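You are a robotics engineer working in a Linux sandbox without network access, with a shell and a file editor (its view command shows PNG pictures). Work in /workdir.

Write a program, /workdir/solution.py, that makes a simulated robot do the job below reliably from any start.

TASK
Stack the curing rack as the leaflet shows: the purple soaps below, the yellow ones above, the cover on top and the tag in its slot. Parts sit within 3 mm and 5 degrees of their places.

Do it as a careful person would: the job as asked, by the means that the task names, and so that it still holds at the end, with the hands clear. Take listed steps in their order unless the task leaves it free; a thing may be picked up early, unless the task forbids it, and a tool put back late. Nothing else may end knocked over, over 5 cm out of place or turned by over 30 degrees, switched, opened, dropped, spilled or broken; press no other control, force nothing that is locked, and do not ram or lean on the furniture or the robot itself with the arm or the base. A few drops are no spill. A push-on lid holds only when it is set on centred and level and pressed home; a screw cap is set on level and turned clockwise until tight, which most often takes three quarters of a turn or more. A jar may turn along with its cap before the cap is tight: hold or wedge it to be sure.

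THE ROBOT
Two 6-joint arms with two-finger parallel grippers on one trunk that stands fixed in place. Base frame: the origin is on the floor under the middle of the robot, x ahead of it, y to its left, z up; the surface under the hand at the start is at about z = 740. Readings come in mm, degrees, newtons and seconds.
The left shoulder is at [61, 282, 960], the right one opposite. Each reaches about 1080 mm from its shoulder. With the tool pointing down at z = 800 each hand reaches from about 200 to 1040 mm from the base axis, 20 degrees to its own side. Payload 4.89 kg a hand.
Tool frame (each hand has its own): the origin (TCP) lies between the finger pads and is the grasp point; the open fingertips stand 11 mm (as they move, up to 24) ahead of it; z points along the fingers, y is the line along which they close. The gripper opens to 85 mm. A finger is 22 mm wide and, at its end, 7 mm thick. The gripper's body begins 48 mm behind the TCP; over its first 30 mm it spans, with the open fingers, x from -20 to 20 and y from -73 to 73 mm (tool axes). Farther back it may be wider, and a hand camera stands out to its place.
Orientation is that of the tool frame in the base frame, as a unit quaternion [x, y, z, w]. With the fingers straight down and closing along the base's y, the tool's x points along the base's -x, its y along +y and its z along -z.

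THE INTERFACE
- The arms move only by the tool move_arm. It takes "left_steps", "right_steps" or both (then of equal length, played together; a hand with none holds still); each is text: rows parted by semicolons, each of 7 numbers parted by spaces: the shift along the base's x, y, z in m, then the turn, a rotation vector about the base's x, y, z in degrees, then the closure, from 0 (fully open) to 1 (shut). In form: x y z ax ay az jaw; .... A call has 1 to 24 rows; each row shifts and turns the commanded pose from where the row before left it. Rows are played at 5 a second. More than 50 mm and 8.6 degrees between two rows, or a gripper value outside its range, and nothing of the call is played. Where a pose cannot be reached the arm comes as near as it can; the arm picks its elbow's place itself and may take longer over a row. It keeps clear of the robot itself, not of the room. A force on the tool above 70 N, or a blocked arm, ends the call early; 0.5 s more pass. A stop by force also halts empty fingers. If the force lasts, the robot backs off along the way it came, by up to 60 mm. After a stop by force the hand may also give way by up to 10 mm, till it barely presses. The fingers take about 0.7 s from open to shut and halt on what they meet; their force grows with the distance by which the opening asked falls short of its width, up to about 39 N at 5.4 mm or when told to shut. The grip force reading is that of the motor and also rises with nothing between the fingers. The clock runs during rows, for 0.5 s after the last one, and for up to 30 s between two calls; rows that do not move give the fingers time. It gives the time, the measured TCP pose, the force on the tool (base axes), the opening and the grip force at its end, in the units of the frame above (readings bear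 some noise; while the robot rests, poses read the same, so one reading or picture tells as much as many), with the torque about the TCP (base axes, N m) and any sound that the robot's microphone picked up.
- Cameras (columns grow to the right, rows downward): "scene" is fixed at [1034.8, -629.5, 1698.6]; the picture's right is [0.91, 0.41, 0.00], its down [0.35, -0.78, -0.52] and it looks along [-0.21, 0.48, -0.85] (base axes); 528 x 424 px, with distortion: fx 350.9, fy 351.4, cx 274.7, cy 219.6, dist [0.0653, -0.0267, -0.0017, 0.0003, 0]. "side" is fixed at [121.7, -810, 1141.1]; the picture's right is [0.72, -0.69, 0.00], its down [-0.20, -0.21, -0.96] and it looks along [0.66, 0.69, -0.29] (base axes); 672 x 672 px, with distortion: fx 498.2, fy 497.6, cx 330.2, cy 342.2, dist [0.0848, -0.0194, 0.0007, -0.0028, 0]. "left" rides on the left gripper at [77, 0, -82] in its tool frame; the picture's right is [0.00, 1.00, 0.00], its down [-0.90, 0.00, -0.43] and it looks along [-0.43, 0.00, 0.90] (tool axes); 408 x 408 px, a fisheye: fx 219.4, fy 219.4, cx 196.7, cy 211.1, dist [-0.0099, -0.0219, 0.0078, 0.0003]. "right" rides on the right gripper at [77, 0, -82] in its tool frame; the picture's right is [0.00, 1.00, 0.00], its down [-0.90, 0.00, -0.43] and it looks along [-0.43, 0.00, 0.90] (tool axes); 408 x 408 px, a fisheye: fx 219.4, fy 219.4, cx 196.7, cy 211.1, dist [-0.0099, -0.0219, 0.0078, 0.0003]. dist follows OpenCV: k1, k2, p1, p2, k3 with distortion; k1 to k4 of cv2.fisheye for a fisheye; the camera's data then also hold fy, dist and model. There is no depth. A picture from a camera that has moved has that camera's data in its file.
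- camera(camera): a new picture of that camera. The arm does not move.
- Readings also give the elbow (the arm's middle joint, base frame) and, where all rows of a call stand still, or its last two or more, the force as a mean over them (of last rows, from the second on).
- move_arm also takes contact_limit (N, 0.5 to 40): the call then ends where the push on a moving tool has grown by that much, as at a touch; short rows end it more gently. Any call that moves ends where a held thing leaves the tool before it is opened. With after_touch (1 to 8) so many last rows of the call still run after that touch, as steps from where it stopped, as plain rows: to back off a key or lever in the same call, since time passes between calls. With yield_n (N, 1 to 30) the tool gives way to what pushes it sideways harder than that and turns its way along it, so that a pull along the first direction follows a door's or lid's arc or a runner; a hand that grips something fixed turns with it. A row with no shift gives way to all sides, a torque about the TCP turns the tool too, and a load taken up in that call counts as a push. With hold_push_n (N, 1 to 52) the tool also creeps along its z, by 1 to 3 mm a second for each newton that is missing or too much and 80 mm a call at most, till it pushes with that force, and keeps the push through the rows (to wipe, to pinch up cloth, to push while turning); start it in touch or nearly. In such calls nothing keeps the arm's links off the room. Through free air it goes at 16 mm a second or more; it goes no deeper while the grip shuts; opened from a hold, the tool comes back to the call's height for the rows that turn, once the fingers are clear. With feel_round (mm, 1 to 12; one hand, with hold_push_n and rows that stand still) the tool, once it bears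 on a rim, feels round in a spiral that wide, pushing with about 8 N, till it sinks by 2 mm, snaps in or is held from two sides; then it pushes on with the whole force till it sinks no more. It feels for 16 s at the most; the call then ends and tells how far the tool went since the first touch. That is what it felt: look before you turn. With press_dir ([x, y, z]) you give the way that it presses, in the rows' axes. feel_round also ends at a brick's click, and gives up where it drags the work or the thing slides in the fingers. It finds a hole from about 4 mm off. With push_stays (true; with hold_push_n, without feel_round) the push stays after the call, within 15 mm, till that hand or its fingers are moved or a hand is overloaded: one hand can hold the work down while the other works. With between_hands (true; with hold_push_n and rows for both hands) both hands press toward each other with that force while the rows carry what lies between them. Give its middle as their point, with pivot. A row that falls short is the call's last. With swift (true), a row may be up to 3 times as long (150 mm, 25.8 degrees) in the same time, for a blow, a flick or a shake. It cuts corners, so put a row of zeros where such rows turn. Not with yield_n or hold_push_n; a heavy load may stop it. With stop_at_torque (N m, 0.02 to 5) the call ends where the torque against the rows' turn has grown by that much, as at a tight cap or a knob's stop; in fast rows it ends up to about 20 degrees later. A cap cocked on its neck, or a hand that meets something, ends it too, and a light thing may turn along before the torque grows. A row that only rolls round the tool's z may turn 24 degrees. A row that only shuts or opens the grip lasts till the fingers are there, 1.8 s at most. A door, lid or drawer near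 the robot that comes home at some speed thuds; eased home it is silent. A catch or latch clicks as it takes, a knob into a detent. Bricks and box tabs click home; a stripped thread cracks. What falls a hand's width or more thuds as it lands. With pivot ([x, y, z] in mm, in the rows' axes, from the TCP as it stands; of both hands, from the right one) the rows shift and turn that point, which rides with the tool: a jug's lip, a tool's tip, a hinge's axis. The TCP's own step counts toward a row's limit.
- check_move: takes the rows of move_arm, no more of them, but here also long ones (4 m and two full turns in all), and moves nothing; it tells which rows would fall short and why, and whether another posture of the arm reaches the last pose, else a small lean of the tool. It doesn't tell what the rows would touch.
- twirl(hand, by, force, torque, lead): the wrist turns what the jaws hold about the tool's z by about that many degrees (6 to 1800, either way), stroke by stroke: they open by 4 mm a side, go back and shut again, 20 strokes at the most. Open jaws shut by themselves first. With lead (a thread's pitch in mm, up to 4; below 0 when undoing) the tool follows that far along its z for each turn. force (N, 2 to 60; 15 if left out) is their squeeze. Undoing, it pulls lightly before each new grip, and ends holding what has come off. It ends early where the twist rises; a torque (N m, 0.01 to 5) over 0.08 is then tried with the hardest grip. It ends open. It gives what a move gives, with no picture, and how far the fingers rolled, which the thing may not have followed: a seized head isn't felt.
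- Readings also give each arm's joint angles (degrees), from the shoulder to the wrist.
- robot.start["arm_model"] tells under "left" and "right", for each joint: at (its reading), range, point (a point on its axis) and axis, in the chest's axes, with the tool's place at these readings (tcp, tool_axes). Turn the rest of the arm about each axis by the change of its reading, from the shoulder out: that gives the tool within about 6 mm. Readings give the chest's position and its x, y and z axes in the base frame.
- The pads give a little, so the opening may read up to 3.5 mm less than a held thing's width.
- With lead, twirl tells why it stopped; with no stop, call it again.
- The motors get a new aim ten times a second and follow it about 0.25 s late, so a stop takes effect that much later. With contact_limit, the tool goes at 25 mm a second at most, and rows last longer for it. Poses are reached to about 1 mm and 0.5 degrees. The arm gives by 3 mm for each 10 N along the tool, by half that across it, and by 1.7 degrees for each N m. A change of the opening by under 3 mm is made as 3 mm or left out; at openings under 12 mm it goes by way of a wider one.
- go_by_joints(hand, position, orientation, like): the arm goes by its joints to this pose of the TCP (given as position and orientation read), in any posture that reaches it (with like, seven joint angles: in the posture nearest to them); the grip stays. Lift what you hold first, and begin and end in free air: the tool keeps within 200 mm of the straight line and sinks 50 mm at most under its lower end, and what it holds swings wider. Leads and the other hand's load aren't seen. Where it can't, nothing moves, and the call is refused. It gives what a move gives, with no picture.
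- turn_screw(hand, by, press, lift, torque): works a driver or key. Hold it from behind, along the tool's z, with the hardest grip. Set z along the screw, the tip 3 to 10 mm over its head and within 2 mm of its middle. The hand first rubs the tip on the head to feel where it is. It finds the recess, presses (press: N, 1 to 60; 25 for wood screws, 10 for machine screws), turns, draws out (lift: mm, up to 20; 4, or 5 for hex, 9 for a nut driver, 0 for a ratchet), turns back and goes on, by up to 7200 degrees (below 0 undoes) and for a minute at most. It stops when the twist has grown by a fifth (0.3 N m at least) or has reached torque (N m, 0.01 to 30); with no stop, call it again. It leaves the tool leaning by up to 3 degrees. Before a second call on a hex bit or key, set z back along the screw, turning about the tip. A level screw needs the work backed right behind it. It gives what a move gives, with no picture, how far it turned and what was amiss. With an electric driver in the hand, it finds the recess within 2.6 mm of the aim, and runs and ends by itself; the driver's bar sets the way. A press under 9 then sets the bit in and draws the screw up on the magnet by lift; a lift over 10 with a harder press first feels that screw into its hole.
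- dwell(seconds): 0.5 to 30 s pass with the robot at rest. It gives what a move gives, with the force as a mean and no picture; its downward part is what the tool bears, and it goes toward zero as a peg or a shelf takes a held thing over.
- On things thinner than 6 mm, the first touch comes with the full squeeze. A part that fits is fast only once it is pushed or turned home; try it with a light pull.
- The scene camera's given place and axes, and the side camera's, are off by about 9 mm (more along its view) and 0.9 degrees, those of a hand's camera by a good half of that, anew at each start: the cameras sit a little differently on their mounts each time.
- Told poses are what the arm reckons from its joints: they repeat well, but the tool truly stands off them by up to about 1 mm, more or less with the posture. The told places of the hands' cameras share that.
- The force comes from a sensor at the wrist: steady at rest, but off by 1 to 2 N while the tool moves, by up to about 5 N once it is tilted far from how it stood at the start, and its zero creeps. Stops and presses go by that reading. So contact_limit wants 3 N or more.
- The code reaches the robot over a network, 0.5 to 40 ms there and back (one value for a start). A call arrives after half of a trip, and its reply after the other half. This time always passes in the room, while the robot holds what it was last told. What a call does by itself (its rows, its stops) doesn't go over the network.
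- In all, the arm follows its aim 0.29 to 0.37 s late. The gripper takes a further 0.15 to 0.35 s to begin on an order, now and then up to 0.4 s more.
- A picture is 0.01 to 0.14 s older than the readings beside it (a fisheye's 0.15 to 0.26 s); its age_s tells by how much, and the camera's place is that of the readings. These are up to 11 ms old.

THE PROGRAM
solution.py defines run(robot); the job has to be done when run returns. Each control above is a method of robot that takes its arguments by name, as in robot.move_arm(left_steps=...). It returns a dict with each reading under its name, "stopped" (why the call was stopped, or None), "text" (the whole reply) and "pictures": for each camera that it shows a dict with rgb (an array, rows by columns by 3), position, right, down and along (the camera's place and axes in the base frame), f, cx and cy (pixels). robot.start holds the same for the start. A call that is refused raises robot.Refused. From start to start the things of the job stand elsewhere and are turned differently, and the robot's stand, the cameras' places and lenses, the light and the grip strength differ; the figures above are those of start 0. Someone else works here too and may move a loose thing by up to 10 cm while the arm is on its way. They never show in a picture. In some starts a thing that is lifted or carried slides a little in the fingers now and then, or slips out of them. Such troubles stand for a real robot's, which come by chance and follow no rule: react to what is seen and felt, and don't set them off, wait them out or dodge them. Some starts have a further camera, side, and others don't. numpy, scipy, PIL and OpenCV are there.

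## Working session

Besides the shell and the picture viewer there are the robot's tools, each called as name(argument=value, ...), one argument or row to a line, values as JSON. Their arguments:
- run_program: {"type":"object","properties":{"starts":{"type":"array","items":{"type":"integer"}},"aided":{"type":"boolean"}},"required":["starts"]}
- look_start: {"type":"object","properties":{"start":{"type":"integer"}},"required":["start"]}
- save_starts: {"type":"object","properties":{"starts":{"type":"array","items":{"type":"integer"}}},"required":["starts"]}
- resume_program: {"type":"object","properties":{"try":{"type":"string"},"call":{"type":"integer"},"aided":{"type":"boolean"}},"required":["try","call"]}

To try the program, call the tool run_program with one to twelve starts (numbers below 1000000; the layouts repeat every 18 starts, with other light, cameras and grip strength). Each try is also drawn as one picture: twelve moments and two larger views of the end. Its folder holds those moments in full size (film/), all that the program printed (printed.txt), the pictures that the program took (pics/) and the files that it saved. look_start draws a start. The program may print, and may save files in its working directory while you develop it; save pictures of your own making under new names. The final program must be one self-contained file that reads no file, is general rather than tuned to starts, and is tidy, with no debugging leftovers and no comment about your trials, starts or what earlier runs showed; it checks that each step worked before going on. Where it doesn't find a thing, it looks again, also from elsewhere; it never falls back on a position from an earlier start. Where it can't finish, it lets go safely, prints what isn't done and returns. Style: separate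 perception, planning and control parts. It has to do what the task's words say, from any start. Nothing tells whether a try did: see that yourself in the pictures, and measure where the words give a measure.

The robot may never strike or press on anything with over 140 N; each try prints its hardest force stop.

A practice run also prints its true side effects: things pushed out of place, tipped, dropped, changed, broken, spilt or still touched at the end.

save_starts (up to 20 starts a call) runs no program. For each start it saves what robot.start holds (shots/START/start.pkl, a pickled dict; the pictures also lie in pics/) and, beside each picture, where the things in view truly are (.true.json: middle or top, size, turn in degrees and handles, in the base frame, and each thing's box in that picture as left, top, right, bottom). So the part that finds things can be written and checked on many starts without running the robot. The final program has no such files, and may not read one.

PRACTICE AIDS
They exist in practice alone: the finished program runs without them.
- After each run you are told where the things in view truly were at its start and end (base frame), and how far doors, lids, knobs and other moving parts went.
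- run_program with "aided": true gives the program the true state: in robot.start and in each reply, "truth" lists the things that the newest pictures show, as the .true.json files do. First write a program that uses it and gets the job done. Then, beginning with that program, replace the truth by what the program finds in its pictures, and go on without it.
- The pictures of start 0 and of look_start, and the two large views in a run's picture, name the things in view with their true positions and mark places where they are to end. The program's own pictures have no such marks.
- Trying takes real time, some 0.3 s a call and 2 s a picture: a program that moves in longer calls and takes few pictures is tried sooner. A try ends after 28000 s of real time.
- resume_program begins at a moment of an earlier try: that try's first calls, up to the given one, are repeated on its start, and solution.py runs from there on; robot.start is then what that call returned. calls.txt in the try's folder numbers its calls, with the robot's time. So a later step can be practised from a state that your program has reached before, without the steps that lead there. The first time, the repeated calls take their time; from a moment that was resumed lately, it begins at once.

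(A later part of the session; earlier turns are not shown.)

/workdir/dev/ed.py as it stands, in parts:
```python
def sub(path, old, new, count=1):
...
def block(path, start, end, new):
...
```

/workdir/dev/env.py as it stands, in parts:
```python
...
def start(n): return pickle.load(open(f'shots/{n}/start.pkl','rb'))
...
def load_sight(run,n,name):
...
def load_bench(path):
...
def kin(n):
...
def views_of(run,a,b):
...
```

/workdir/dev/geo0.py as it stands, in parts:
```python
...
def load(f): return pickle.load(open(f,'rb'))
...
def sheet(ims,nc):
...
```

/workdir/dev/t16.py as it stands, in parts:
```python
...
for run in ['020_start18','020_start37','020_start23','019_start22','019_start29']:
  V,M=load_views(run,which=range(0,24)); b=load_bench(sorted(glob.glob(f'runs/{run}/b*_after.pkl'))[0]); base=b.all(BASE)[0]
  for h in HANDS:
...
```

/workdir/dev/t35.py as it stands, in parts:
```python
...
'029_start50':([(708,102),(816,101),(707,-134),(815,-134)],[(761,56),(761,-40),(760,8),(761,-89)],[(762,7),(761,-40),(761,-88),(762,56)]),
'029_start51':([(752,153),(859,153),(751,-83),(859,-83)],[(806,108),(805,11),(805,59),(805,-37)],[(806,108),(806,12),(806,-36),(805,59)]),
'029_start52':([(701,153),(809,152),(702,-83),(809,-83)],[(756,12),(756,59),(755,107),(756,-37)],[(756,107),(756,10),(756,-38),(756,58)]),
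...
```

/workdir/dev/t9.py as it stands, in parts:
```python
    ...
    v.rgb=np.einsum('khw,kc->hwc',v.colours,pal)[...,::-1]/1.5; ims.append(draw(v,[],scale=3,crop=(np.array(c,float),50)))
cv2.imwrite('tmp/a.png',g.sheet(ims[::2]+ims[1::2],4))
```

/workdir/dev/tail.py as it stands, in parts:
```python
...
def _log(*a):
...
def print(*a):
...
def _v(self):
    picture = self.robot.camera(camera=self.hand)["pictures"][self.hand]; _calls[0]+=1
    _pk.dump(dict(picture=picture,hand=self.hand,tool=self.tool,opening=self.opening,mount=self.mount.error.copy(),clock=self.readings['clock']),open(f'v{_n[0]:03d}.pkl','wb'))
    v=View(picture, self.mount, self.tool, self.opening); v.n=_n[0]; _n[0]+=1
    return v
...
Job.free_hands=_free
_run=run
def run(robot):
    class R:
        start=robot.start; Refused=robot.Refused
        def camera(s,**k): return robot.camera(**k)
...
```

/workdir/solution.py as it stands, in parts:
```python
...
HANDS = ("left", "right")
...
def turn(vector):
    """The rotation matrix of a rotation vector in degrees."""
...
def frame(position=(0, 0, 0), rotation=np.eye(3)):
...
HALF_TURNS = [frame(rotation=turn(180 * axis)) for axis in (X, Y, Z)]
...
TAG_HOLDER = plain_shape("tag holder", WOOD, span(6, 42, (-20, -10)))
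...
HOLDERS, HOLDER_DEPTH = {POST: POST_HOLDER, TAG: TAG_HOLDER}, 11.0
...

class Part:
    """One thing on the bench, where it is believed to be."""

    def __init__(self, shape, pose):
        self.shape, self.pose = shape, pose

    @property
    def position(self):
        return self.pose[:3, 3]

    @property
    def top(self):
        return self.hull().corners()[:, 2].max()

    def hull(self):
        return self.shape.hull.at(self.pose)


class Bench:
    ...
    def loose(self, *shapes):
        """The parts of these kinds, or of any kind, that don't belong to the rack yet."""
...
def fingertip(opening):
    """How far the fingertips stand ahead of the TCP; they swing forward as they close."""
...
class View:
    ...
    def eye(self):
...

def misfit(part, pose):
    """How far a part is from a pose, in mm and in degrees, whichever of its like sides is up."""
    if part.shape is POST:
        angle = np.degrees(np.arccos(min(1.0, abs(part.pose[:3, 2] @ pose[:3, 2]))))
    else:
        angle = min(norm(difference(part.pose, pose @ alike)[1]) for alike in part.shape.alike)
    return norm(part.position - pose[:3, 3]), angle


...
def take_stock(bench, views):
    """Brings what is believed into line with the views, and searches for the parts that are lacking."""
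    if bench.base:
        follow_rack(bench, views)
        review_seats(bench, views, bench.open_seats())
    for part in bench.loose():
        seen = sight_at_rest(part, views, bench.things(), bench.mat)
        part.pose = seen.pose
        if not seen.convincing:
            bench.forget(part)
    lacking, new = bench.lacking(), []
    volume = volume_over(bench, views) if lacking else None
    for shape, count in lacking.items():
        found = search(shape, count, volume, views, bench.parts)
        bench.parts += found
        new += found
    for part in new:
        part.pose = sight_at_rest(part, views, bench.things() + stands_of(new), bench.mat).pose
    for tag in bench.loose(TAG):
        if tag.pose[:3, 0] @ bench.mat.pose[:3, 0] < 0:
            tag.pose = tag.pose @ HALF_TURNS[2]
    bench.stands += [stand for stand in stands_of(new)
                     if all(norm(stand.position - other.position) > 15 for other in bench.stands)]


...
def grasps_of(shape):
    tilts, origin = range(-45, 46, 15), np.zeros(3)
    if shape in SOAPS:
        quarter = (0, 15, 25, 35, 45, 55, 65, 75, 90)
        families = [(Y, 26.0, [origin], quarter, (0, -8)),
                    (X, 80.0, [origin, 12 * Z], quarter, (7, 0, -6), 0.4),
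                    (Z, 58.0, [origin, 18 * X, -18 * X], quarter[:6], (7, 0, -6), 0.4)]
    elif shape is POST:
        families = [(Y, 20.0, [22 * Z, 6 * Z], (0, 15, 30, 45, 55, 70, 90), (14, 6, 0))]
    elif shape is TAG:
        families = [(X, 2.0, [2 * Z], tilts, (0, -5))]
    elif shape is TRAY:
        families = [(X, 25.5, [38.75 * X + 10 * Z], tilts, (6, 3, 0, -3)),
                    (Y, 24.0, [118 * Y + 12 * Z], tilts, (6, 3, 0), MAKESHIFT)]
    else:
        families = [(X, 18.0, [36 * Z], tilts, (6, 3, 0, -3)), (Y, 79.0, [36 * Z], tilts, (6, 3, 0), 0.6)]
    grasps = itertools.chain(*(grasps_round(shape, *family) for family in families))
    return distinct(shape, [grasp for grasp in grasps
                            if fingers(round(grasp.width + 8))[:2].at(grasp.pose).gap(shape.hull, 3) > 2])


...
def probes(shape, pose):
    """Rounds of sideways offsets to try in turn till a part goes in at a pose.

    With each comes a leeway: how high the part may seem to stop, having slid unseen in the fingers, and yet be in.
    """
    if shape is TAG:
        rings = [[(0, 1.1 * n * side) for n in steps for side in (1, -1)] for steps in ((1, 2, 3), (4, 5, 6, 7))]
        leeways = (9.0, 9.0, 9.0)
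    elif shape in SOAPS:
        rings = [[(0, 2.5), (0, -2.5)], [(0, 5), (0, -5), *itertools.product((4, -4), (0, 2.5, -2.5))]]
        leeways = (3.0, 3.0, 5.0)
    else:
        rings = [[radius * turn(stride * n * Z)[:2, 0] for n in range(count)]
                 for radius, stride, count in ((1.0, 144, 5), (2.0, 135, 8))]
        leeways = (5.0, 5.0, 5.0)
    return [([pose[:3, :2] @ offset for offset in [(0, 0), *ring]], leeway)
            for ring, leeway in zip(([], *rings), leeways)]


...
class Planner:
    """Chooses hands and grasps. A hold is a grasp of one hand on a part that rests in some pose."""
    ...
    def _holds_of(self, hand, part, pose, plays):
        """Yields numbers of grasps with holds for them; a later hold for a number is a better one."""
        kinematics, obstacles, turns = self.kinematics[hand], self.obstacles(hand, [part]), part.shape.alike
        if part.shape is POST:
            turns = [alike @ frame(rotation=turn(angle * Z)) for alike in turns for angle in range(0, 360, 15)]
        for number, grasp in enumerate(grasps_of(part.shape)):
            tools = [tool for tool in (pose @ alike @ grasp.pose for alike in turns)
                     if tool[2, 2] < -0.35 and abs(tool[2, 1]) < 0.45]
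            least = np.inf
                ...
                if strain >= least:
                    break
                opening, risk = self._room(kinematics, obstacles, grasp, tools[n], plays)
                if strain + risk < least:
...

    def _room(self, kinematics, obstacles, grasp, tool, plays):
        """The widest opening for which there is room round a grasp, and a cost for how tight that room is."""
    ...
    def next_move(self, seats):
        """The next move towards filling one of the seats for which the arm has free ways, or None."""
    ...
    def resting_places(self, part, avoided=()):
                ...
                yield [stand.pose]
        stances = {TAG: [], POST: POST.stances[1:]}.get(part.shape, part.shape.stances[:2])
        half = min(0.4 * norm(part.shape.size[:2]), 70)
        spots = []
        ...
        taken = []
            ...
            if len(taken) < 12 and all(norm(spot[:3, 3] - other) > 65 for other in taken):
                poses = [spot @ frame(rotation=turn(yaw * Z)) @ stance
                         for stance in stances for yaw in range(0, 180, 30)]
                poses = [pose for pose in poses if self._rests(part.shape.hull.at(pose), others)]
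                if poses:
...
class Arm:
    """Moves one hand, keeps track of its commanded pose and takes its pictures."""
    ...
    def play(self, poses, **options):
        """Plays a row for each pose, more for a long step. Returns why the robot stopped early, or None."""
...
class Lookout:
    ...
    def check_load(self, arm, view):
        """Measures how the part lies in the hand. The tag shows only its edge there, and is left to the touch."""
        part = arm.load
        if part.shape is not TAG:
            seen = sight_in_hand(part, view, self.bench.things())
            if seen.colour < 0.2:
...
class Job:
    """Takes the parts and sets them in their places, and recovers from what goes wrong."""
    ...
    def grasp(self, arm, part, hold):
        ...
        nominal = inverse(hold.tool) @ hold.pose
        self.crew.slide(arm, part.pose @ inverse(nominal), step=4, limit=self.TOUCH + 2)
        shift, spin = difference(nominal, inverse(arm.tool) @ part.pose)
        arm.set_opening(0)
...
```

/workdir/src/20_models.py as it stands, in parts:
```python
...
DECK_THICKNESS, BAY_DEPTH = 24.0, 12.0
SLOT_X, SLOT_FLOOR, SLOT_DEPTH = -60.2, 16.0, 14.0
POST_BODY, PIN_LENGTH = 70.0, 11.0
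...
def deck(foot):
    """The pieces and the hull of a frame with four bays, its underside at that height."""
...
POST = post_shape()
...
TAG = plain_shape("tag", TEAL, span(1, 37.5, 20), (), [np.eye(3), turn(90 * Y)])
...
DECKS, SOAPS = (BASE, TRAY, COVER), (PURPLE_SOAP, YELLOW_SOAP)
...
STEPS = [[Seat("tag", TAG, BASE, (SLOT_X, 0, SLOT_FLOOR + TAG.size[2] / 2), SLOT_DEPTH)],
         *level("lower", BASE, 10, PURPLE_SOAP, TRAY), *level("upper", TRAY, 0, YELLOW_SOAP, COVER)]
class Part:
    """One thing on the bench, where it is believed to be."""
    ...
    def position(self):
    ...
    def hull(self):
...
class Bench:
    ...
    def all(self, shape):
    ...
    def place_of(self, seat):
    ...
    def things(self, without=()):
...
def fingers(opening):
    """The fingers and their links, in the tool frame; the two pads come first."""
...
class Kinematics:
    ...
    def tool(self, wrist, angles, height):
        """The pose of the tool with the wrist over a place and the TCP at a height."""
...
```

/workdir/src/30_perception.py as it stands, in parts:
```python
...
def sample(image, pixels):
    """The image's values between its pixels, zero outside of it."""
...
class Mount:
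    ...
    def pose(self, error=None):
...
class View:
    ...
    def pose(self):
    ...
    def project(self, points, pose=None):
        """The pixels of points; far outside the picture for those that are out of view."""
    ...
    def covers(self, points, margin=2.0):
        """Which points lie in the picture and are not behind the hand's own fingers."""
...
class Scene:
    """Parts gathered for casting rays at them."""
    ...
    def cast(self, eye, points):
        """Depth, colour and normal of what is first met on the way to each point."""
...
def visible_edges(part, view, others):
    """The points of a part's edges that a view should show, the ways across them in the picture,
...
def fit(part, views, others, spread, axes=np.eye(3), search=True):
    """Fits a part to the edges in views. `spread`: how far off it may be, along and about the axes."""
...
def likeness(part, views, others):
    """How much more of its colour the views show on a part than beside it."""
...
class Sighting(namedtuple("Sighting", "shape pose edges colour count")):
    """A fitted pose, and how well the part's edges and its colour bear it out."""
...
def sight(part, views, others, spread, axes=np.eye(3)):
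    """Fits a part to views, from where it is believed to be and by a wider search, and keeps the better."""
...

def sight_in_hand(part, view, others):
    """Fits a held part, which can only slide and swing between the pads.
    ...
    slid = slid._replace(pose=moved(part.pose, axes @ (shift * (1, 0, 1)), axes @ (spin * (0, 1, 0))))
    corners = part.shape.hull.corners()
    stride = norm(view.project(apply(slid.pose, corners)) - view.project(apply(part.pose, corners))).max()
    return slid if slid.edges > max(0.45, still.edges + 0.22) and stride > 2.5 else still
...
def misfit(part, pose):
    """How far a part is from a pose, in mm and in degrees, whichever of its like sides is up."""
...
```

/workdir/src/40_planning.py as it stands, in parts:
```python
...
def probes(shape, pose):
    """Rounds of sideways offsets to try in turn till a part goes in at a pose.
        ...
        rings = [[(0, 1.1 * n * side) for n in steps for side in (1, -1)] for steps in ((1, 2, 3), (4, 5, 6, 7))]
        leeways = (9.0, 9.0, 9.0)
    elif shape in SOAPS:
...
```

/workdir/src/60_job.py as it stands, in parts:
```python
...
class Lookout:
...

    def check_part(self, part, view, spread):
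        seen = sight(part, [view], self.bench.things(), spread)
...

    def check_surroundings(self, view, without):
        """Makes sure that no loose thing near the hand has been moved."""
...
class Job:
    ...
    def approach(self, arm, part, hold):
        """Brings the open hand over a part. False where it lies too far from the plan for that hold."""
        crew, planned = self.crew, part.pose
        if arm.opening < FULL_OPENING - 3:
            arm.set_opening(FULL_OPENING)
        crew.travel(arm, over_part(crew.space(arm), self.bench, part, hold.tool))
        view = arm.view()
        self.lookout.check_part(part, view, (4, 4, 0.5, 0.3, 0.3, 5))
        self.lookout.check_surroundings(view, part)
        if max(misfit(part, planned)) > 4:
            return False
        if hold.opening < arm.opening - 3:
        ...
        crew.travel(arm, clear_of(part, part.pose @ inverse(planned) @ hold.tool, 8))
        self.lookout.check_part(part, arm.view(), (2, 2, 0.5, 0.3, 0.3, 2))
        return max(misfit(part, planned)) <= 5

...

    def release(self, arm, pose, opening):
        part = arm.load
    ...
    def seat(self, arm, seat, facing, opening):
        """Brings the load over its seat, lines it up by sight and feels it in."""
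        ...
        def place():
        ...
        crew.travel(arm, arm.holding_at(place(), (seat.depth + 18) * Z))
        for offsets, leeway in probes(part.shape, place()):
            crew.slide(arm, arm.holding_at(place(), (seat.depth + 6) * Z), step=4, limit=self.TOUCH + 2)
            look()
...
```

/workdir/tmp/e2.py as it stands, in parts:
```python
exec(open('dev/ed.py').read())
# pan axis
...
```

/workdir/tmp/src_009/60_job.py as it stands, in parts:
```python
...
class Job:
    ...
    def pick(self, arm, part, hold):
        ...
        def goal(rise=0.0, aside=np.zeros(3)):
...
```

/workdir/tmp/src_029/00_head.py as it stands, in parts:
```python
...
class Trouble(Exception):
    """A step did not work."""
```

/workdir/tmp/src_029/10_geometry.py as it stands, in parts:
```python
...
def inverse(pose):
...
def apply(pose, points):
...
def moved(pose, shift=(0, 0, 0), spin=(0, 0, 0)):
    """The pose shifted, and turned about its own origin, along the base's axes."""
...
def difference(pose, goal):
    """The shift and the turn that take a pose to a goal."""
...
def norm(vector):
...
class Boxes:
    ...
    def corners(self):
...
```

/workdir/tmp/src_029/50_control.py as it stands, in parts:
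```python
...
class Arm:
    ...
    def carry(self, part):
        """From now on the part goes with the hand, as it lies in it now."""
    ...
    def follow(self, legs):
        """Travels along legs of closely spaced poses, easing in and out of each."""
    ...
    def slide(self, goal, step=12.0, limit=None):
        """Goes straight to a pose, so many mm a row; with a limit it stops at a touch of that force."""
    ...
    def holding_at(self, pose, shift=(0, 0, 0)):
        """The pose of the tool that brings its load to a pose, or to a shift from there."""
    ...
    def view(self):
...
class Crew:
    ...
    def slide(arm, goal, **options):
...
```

```bash
cd /workdir; cat > tmp/e3.py <<'E'
exec(open('dev/ed.py').read())
block('P','def sight_in_hand','    corners = part.shape.hull.corners()\n    stride','''def sight_near(part, view, others, doubt):
    """Fits a loose part in a near view; it lies as level as believed unless the view clearly speaks against that."""
    seen = sight(part, [view], others, (doubt, doubt, 0.5, 0.3, 0.3, 1.2 * doubt))
    if seen.edges > 0.7 or part.shape is TAG:
        return seen
    aslant = sight(part, [view], others, (doubt, doubt, 2, 3, 3, 1.2 * doubt))
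    return aslant if aslant.edges > seen.edges + 0.2 else seen


def sight_in_hand(part, view, others):
    """Fits a held part, which can slide and swing between the pads; a soap can also sit cocked there.

    One view tells little of small slides, so the part is taken to lie as believed unless it clearly doesn't.
    """
    axes, others = view.tool[:3, :3], [other for other in others if other is not part]
    _, share, count = fit(part, [view], others, (0.6, 1.0, 0.6, 0.4, 0.3, 0.4), axes, search=False)
    still = Sighting(part.shape, part.pose, share, likeness(part, [view], others), count)
    if still.edges > 0.78:
        return still
    slid, turns = sight(part, [view], others, (5, 1.0, 5, 0.4, 1.0, 0.4), axes), Y
    if part.shape is not POST:
        swung = sight(part, [view], others, (5, 1.0, 5, 0.4, 6.0, 0.4), axes)
        slid = swung if swung.edges > slid.edges + 0.05 else slid
    if part.shape in SOAPS:
        cocked = sight(part, [view], others, (3, 1.0, 3, 2.5, 1.0, 2.5), axes)
        slid, turns = (cocked, np.ones(3)) if cocked.edges > slid.edges + 0.2 else (slid, turns)
    shift, spin = (axes.T @ change for change in difference(part.pose, slid.pose))
    slid = slid._replace(pose=moved(part.pose, axes @ (shift * (1, 0, 1)), axes @ (spin * turns)))
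''')
block('J','    def check_part(self','    def check_surroundings','''    def follow(self, part, seen):
        if not seen.plausible:
            raise Trouble(f"the {part.shape.name} is not where it was")
        self.bench.shift(part, seen.pose)

    def check_part(self, part, view, doubt):
        """Measures where a loose part lies, which is known to within about so many mm."""
        self.follow(part, sight_near(part, view, self.bench.things(), doubt))

    def check_rack(self, deck, view):
        """Measures where the rack stands, if the view shows enough of its top deck."""
        if len(visible_edges(deck, view, self.bench.things())[0]) > 90:
            self.follow(deck, sight(deck, [view], self.bench.things(), (2.5, 2.5, 0.5, 0.05, 0.05, 1)))

''')
sub('J','''        crew, planned = self.crew, part.pose
''','''        crew, planned = self.crew, part.pose

        def as_planned():
            distance, angle = misfit(part, planned)
            return distance < 4.5 and angle < 2.5

''')
sub('J','check_part(part, view, (4, 4, 0.5, 0.3, 0.3, 5))','check_part(part, view, 4.0)')
sub('J','''        if max(misfit(part, planned)) > 4:
''','''        if not as_planned():
''')
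sub('J','''check_part(part, arm.view(), (2, 2, 0.5, 0.3, 0.3, 2))
        return max(misfit(part, planned)) <= 5''','''check_part(part, arm.view(), 2.0)
        return as_planned()''')
sub('J','''    def release(self, arm, pose, opening):''','''    def gauge(self, arm, pose, depth):
        """Touches the tag down on the rim beside its slot, to learn how far it has slid down in the fingers."""
        tag, above = arm.load, arm.holding_at(pose, SLOT_RIM * pose[:3, 0] + (depth + 18) * Z)
        self.crew.slide(arm, above, step=4, limit=self.TOUCH + 2)
        if arm.slide(moved(above, -24 * Z), step=1.5, limit=self.TOUCH) is None:
            raise Trouble("the tag meets nothing beside its slot")
        tag.pose = moved(tag.pose, (pose[2, 3] + depth - 0.5 - tag.position[2]) * Z)
        arm.carry(tag)
        self.crew.slide(arm, moved(arm.aim, 6 * Z), step=3)

    def release(self, arm, pose, opening):''')
sub('J','''        for offsets, leeway in probes(part.shape, place()):
''','''        if part.shape is TAG:
            self.gauge(arm, place(), seat.depth)
        for offsets, leeway in probes(part.shape, place()):
''')
sub('M','SLOT_X, SLOT_FLOOR, SLOT_DEPTH = -60.2, 16.0, 14.0','SLOT_X, SLOT_FLOOR, SLOT_DEPTH, SLOT_RIM = -60.2, 16.0, 14.0, 6.0')
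sub('L','leeways = (9.0, 9.0, 9.0)','leeways = (7.0, 7.0, 7.0)')
E
python3 tmp/e3.py; cat > dev/t45.py <<'E'
exec(open('dev/env.py').read())
N=0
for f in sorted(glob.glob('runs/0[23]*/s*_hand.pkl'))[int(sys.argv[1])::2]:
    run,n=f.split('/')[1],int(f.split('/')[2][1:4]); d=pickle.load(open(f,'rb'))
    if 'soap' not in d['part'][0]: continue
    v,p0,p1,oth,d=load_sight(run,n,'hand'); s=sight_in_hand(p0,v,oth); N+=1
    sh,sp=difference(p0.pose,s.pose); ax=v.tool[:3,:3]
    if norm((ax.T@sp)[[0,2]])>.01: print(run,n,round(v.opening),round(s.edges,2),sh,sp)
print(N)
E
for i in 0 1; do python3 dev/t45.py $i > tmp/o$i.txt 2>&1 & done; wait; cat tmp/o[01].txt | sort | head -60
```

```text
                                                     ^^^^^^^^^
                                                     ^^^^^^^^^
    if norm((ax.T@sp)[[0,2]])>.01: print(run,n,round(v.opening),round(s.edges,2),sh,sp)
    if norm((ax.T@sp)[[0,2]])>.01: print(run,n,round(v.opening),round(s.edges,2),sh,sp)
  File "/workdir/dev/t45.py", line 8, in <module>
  File "/workdir/dev/t45.py", line 8, in <module>
AttributeError: 'View' object has no attribute 'opening'
AttributeError: 'View' object has no attribute 'opening'
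Traceback (most recent call last):
Traceback (most recent call last):
```

```bash
cd /workdir; sed -i "s/v.opening/v.d['opening']/" dev/t45.py; for i in 0 1; do python3 dev/t45.py $i > tmp/o$i.txt 2>&1 & done; wait; cat tmp/o[01].txt | sort | head -60
```

```text
025_start45 37 80 0.73 [ 0.   -0.27 -1.5 ] [-0.52 -0.45  1.6 ]
025_start45 38 80 0.71 [-0.   -0.34 -1.52] [-0.58 -0.42  1.57]
029_start53 37 80 0.85 [ 0.    0.45 -1.87] [-0.84  0.1   1.63]
029_start53 38 80 0.86 [ 0.    0.4  -1.54] [-0.78  0.18  1.53]
030_start66 41 80 0.84 [ 0.01  2.25 -2.1 ] [-0.12  0.23  1.84]
030_start66 42 80 0.92 [-0.   -0.41 -1.52] [-0.   -0.21  1.99]
030_start66 43 80 0.9 [ 0.01  0.21 -1.56] [-0.03  0.13  1.86]
030_start66 44 80 0.88 [-0.    0.19 -1.77] [-0.01  0.1   1.85]
030_start66 45 80 0.89 [0.19 0.22 0.31] [-1.15 -1.08 -0.06]
030_start66 62 80 0.89 [ 0.01  1.84 -3.55] [-0.12 -0.3   1.4 ]
288
288
```

```bash
cd /workdir; cat > dev/t46.py <<'E'
exec(open('dev/env.py').read())
ims=[]
for run in ['030_start58','030_start65','030_start66','029_start51']:
    b=load_bench(sorted(glob.glob(f'runs/{run}/b*_after.pkl'))[0]); tag=b.all(TAG)[0]; seated=Part(TAG,b.place_of(STEPS[0][0]))
    V=views_of(run,0,200)
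    for side in (-1,1):
        c=[]
        for v in V:
            p=tag if v.n<24 else seated
            if 24<=v.n<30: continue
            e=apply(inverse(p.pose),v.eye); P=apply(p.pose,[(side*1.1,y,z) for y in (-30,0,30) for z in (-3,15)])
            if v.covers(P).all() and (Scene([q for q in b.things() if q is not tag] ).cast(v.eye,P)[0]>norm(P-v.eye)).all(): c.append((side*e[0]/norm(e)**3,v,p))
        _,v,p=max(c,key=lambda t:t[0])
        G=np.stack(np.meshgrid(np.arange(-45,45,.25)*side,np.arange(25,-25,-.25)),-1); P=apply(p.pose,np.concatenate([np.full(G.shape[:2]+(1,),side*1.),G],-1))
        im=np.clip(sample(v.rgb.astype(np.float32),v.project(P))[...,::-1]*1.8,0,255).astype(np.uint8).copy(); cv2.putText(im,f'{run[4:]} v{v.n} side {side}',(4,14),0,.45,(0,255,255),1); ims.append(im)
cv2.imwrite('tmp/a.png',g.sheet(ims,4))
E
python3 dev/t46.py
```

```text
(no output)
```

View /workdir/tmp/a.png

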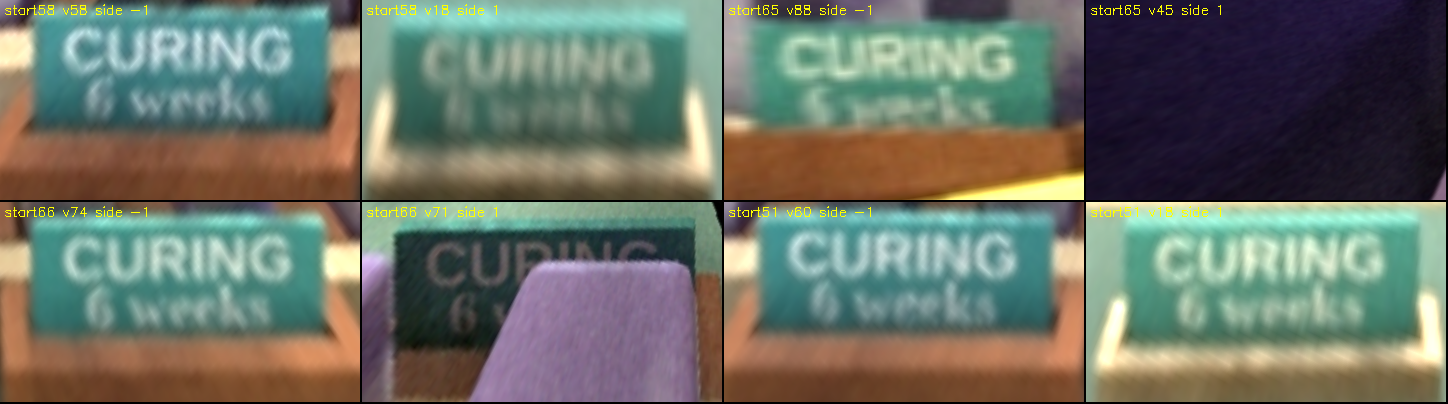

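```bash
cd /workdir; cat > tmp/e4.py <<'E'
exec(open('dev/ed.py').read())
sub('M','''class Part:
''','''def lies_thin(shape, pose):
    """Whether this is the tag lying flat, so that the fingertips reach its edges only by touching the bench."""
    return shape is TAG and abs(pose[2, 0]) > 0.95


class Part:
''')
sub('L','''        families = [(X, 2.0, [2 * Z], tilts, (0, -5))]
''','''        families = [(X, 2.0, [2 * Z], tilts, (0, -5))]
        families += [(Y, 75.0, [-4.5 * Z], [-np.degrees(tilt)], [(1 - 11 * np.cos(tilt)) / np.sin(tilt)], 2.0)
                     for tilt in np.radians((35, 45, 55, 90))]
''')
sub('L','''        for number, grasp in enumerate(grasps_of(part.shape)):
''','''        spared = 3.0 * lies_thin(part.shape, pose) * Z
        for number, grasp in enumerate(grasps_of(part.shape)):
''')
sub('L','self._room(kinematics, obstacles, grasp, tools[n], plays)','self._room(kinematics, obstacles, grasp, moved(tools[n], spared), plays)')
sub('L','''        stances = {TAG: [], POST: POST.stances[1:]}.get(part.shape, part.shape.stances[:2])
''','''        stances = part.shape.stances[1:] if part.shape in HOLDERS else part.shape.stances[:2]
        yaws = range(0, 360 if part.shape is TAG else 180, 30)
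''')
sub('L','''                poses = [spot @ frame(rotation=turn(yaw * Z)) @ stance
                         for stance in stances for yaw in range(0, 180, 30)]
''','''                poses = [spot @ frame(rotation=turn(yaw * Z)) @ stance for stance in stances for yaw in yaws]
''')
sub('L','''        rings = [[(0, 1.1 * n * side) for n in steps for side in (1, -1)] for steps in ((1, 2, 3), (4, 5, 6, 7))]
''','''        rings = [[(0, 1.1), (0, -1.1), (2, 0), (-2, 0), (0, 2.2), (0, -2.2)],
                 [*itertools.product((2, -2), (1.1, -1.1)), *((0, 1.1 * n) for n in (3, -3, 4, -4, 5, -5))]]
''')
block('P','    for tag in bench.loose(TAG):','    bench.stands +=','''    for tag in bench.loose(TAG):
        orient_tag(tag, views, bench.mat)
''')
sub('P','def misfit(part, pose):','''def orient_tag(tag, views, mat):
    """Turns the tag's pose so that its z points to the printed side, and its x away from the robot or down."""
    if tag.pose[2, 2] < 0.95:
        line = np.array([(0, y, z) for y in range(-28, 29, 2) for z in range(7, 17, 2)])
        upper, lower = (sum(sample(view.tones, view.project(apply(tag.pose, side * line))).mean()
                            for view in best_views(tag, views, 3)) for side in (1, -1))
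        tag.pose = tag.pose @ (HALF_TURNS[0] if lower > upper else np.eye(4))
    if tag.pose[:3, 0] @ (mat.pose[:3, 0] - 3 * Z) < 0:
        tag.pose = tag.pose @ HALF_TURNS[2]


def misfit(part, pose):''')
sub('J','''        self.crew.slide(arm, part.pose @ inverse(nominal), step=4, limit=self.TOUCH + 2)
''','''        goal, thin = part.pose @ inverse(nominal), lies_thin(part.shape, part.pose)
        self.crew.slide(arm, moved(goal, 3 * thin * Z), step=4, limit=self.TOUCH + 2)
        if thin:
            arm.slide(moved(goal, -8 * Z), step=1, limit=self.TOUCH - 2)
            arm.slide(moved(arm.aim, (fingertip(arm.opening) - fingertip(hold.grasp.width)) * goal[:3, 2]))
''')
sub('J','''        """Measures how the part lies in the hand. The tag shows only its edge there, and is left to the touch."""
        part = arm.load
        if part.shape is not TAG:
''','''        """Measures how the part lies in the hand. The tag held by its faces shows too little of itself for that."""
        part = arm.load
        if arm.opening > 5:
''')
sub('T','''_run=run
def run(robot):
''','''_run=run; _inj=dict(at=None,rng=None,count=0,rows=0)
_grasp=Job.grasp
def _gr(self,arm,part,hold):
    _inj['at']=None; _grasp(self,arm,part,hold)
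    if _inj['rng'] is not None:
        n=_inj.setdefault(part.shape.name,0); p=INJECT.get(part.shape.name,INJECT['*']); p=p[min(n,len(p)-1)]; _inj[part.shape.name]+=1
        if _inj['rng'].random()<p: _inj.update(at=_inj['rng'].random(),arm=arm)
Job.grasp=_gr
_follow=Arm.follow
def _fo(self,legs):
    if _inj['at'] is None or self.load is None: return _follow(self,legs)
    poses=[]; play=self.play; self.play=lambda p,**k: poses.extend(p); _follow(self,legs); del self.play
    k=max(1,int(_inj['at']*(len(poses)-2))); _inj['at']=None; name=self.load.shape.name
    self.play(poses[:k]); c=self.closure; _log('DROP',name,'from',self.load.position.round(),'row',k,'of',len(poses))
    self.closure=max(0,1-(self.opening+14)/85.3); self.play(poses[k:k+2]+poses[k:k+2][-1:]*4); self.closure=1.0; self.play([self.aim]*5)
    return 'dropped'
Arm.follow=_fo
INJECT=eval(open('/workdir/dev/inject.txt').read()) if False else @@INJECT@@
def run(robot):
    if 'truth' in robot.start: _inj['rng']=np.random.default_rng(int(abs(robot.start['pictures']['scene']['position'][0])*1000)+INJECT.get('seed',0))
''')
sub('T',"eval(open('/workdir/dev/inject.txt').read()) if False else ","")
sub('T','''picture = self.robot.camera(camera=self.hand)["pictures"][self.hand]; _calls[0]+=1
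    _pk.dump(dict(''','''reply = self.robot.camera(camera=self.hand); picture=reply["pictures"][self.hand]; _calls[0]+=1
    _pk.dump(dict(truth=reply.get('truth'),''')
E
python3 tmp/e4.py; cat > dev/build.sh <<'E'
#!/bin/bash
cd /workdir; cat src/*.py > solution.py; [ "$1" = final ] || sed "s/@@INJECT@@/$(cat dev/inject.txt)/" dev/tail.py >> solution.py; python3 -c "import ast;ast.parse(open('solution.py').read())"; wc -l solution.py
E
echo "{'*':[0.25],'tag':[1,0],'tray':[0.7,0],'cover':[0.7,0],'seed':0}" > dev/inject.txt; dev/build.sh
cat > dev/t47.py <<'E'
exec(open('dev/env.py').read())
for run,n in (('030_start58',58),('030_start65',65)):
  for yaw in (0,90,180,230):
    b=load_bench(sorted(glob.glob(f'runs/{run}/b*_after.pkl'))[0]); tag=b.all(TAG)[0]
    tag.pose=frame(apply(b.mat.pose,(-93 if yaw%180==0 else -150,(apply(inverse(b.mat.pose),tag.position))[1],0)),turn(yaw*Z))@TAG.stances[1]
    if yaw%180: b.stands=[s for s in b.stands if s.shape is not TAG_HOLDER]
    t=time.time(); m=Planner(b,kin(n),HANDS).next_move(STEPS[0])
    print(run,yaw,m and (m.seat and m.seat.name,m.pick.hand,m.pick.grasp.width,m.pick.tool[:3,2],m.place.tool[:3,2],m.place.pose[:3,3]),round(time.time()-t))
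E
python3 dev/t47.py
```

```text
2264 solution.py
030_start58 0 (None, 'left', 75.0, array([ 0.,  0., -1.]), array([-0., -0., -1.]), array([863.23,  19.56, 750.  ])) 1
030_start58 90 (None, 'right', 20.0, array([ 0.71,  0.41, -0.57]), array([ 0.  ,  0.57, -0.82]), array([863.22, -15.44, 759.  ])) 4
030_start58 180 (None, 'left', 75.0, array([ 0.82, -0.  , -0.57]), array([ 0.57, -0.  , -0.82]), array([625.5 , -15.59, 769.  ])) 0
030_start58 230 (None, 'left', 20.0, array([ 0.71, -0.41, -0.57]), array([-0.  , -0.57, -0.82]), array([863.21, -50.44, 759.  ])) 4
030_start65 0 (None, 'right', 75.0, array([ 0.,  0., -1.]), array([ 0.,  0., -1.]), array([ 827.62, -173.91,  750.  ])) 0
030_start65 90 (None, 'left', 20.0, array([ 0.79, -0.2 , -0.57]), array([ 0.29, -0.49, -0.82]), array([965.2 ,  37.68, 759.  ])) 2
030_start65 180 ('tag', 'right', 75.0, array([ 0.82, -0.  , -0.57]), array([ 0.57, -0.  , -0.82]), array([793.5 ,  35.03, 784.98])) 0
030_start65 230 (None, 'right', 75.0, array([ 0.,  0., -1.]), array([ 0.,  0., -1.]), array([720.22,  34.88, 750.  ])) 0
```

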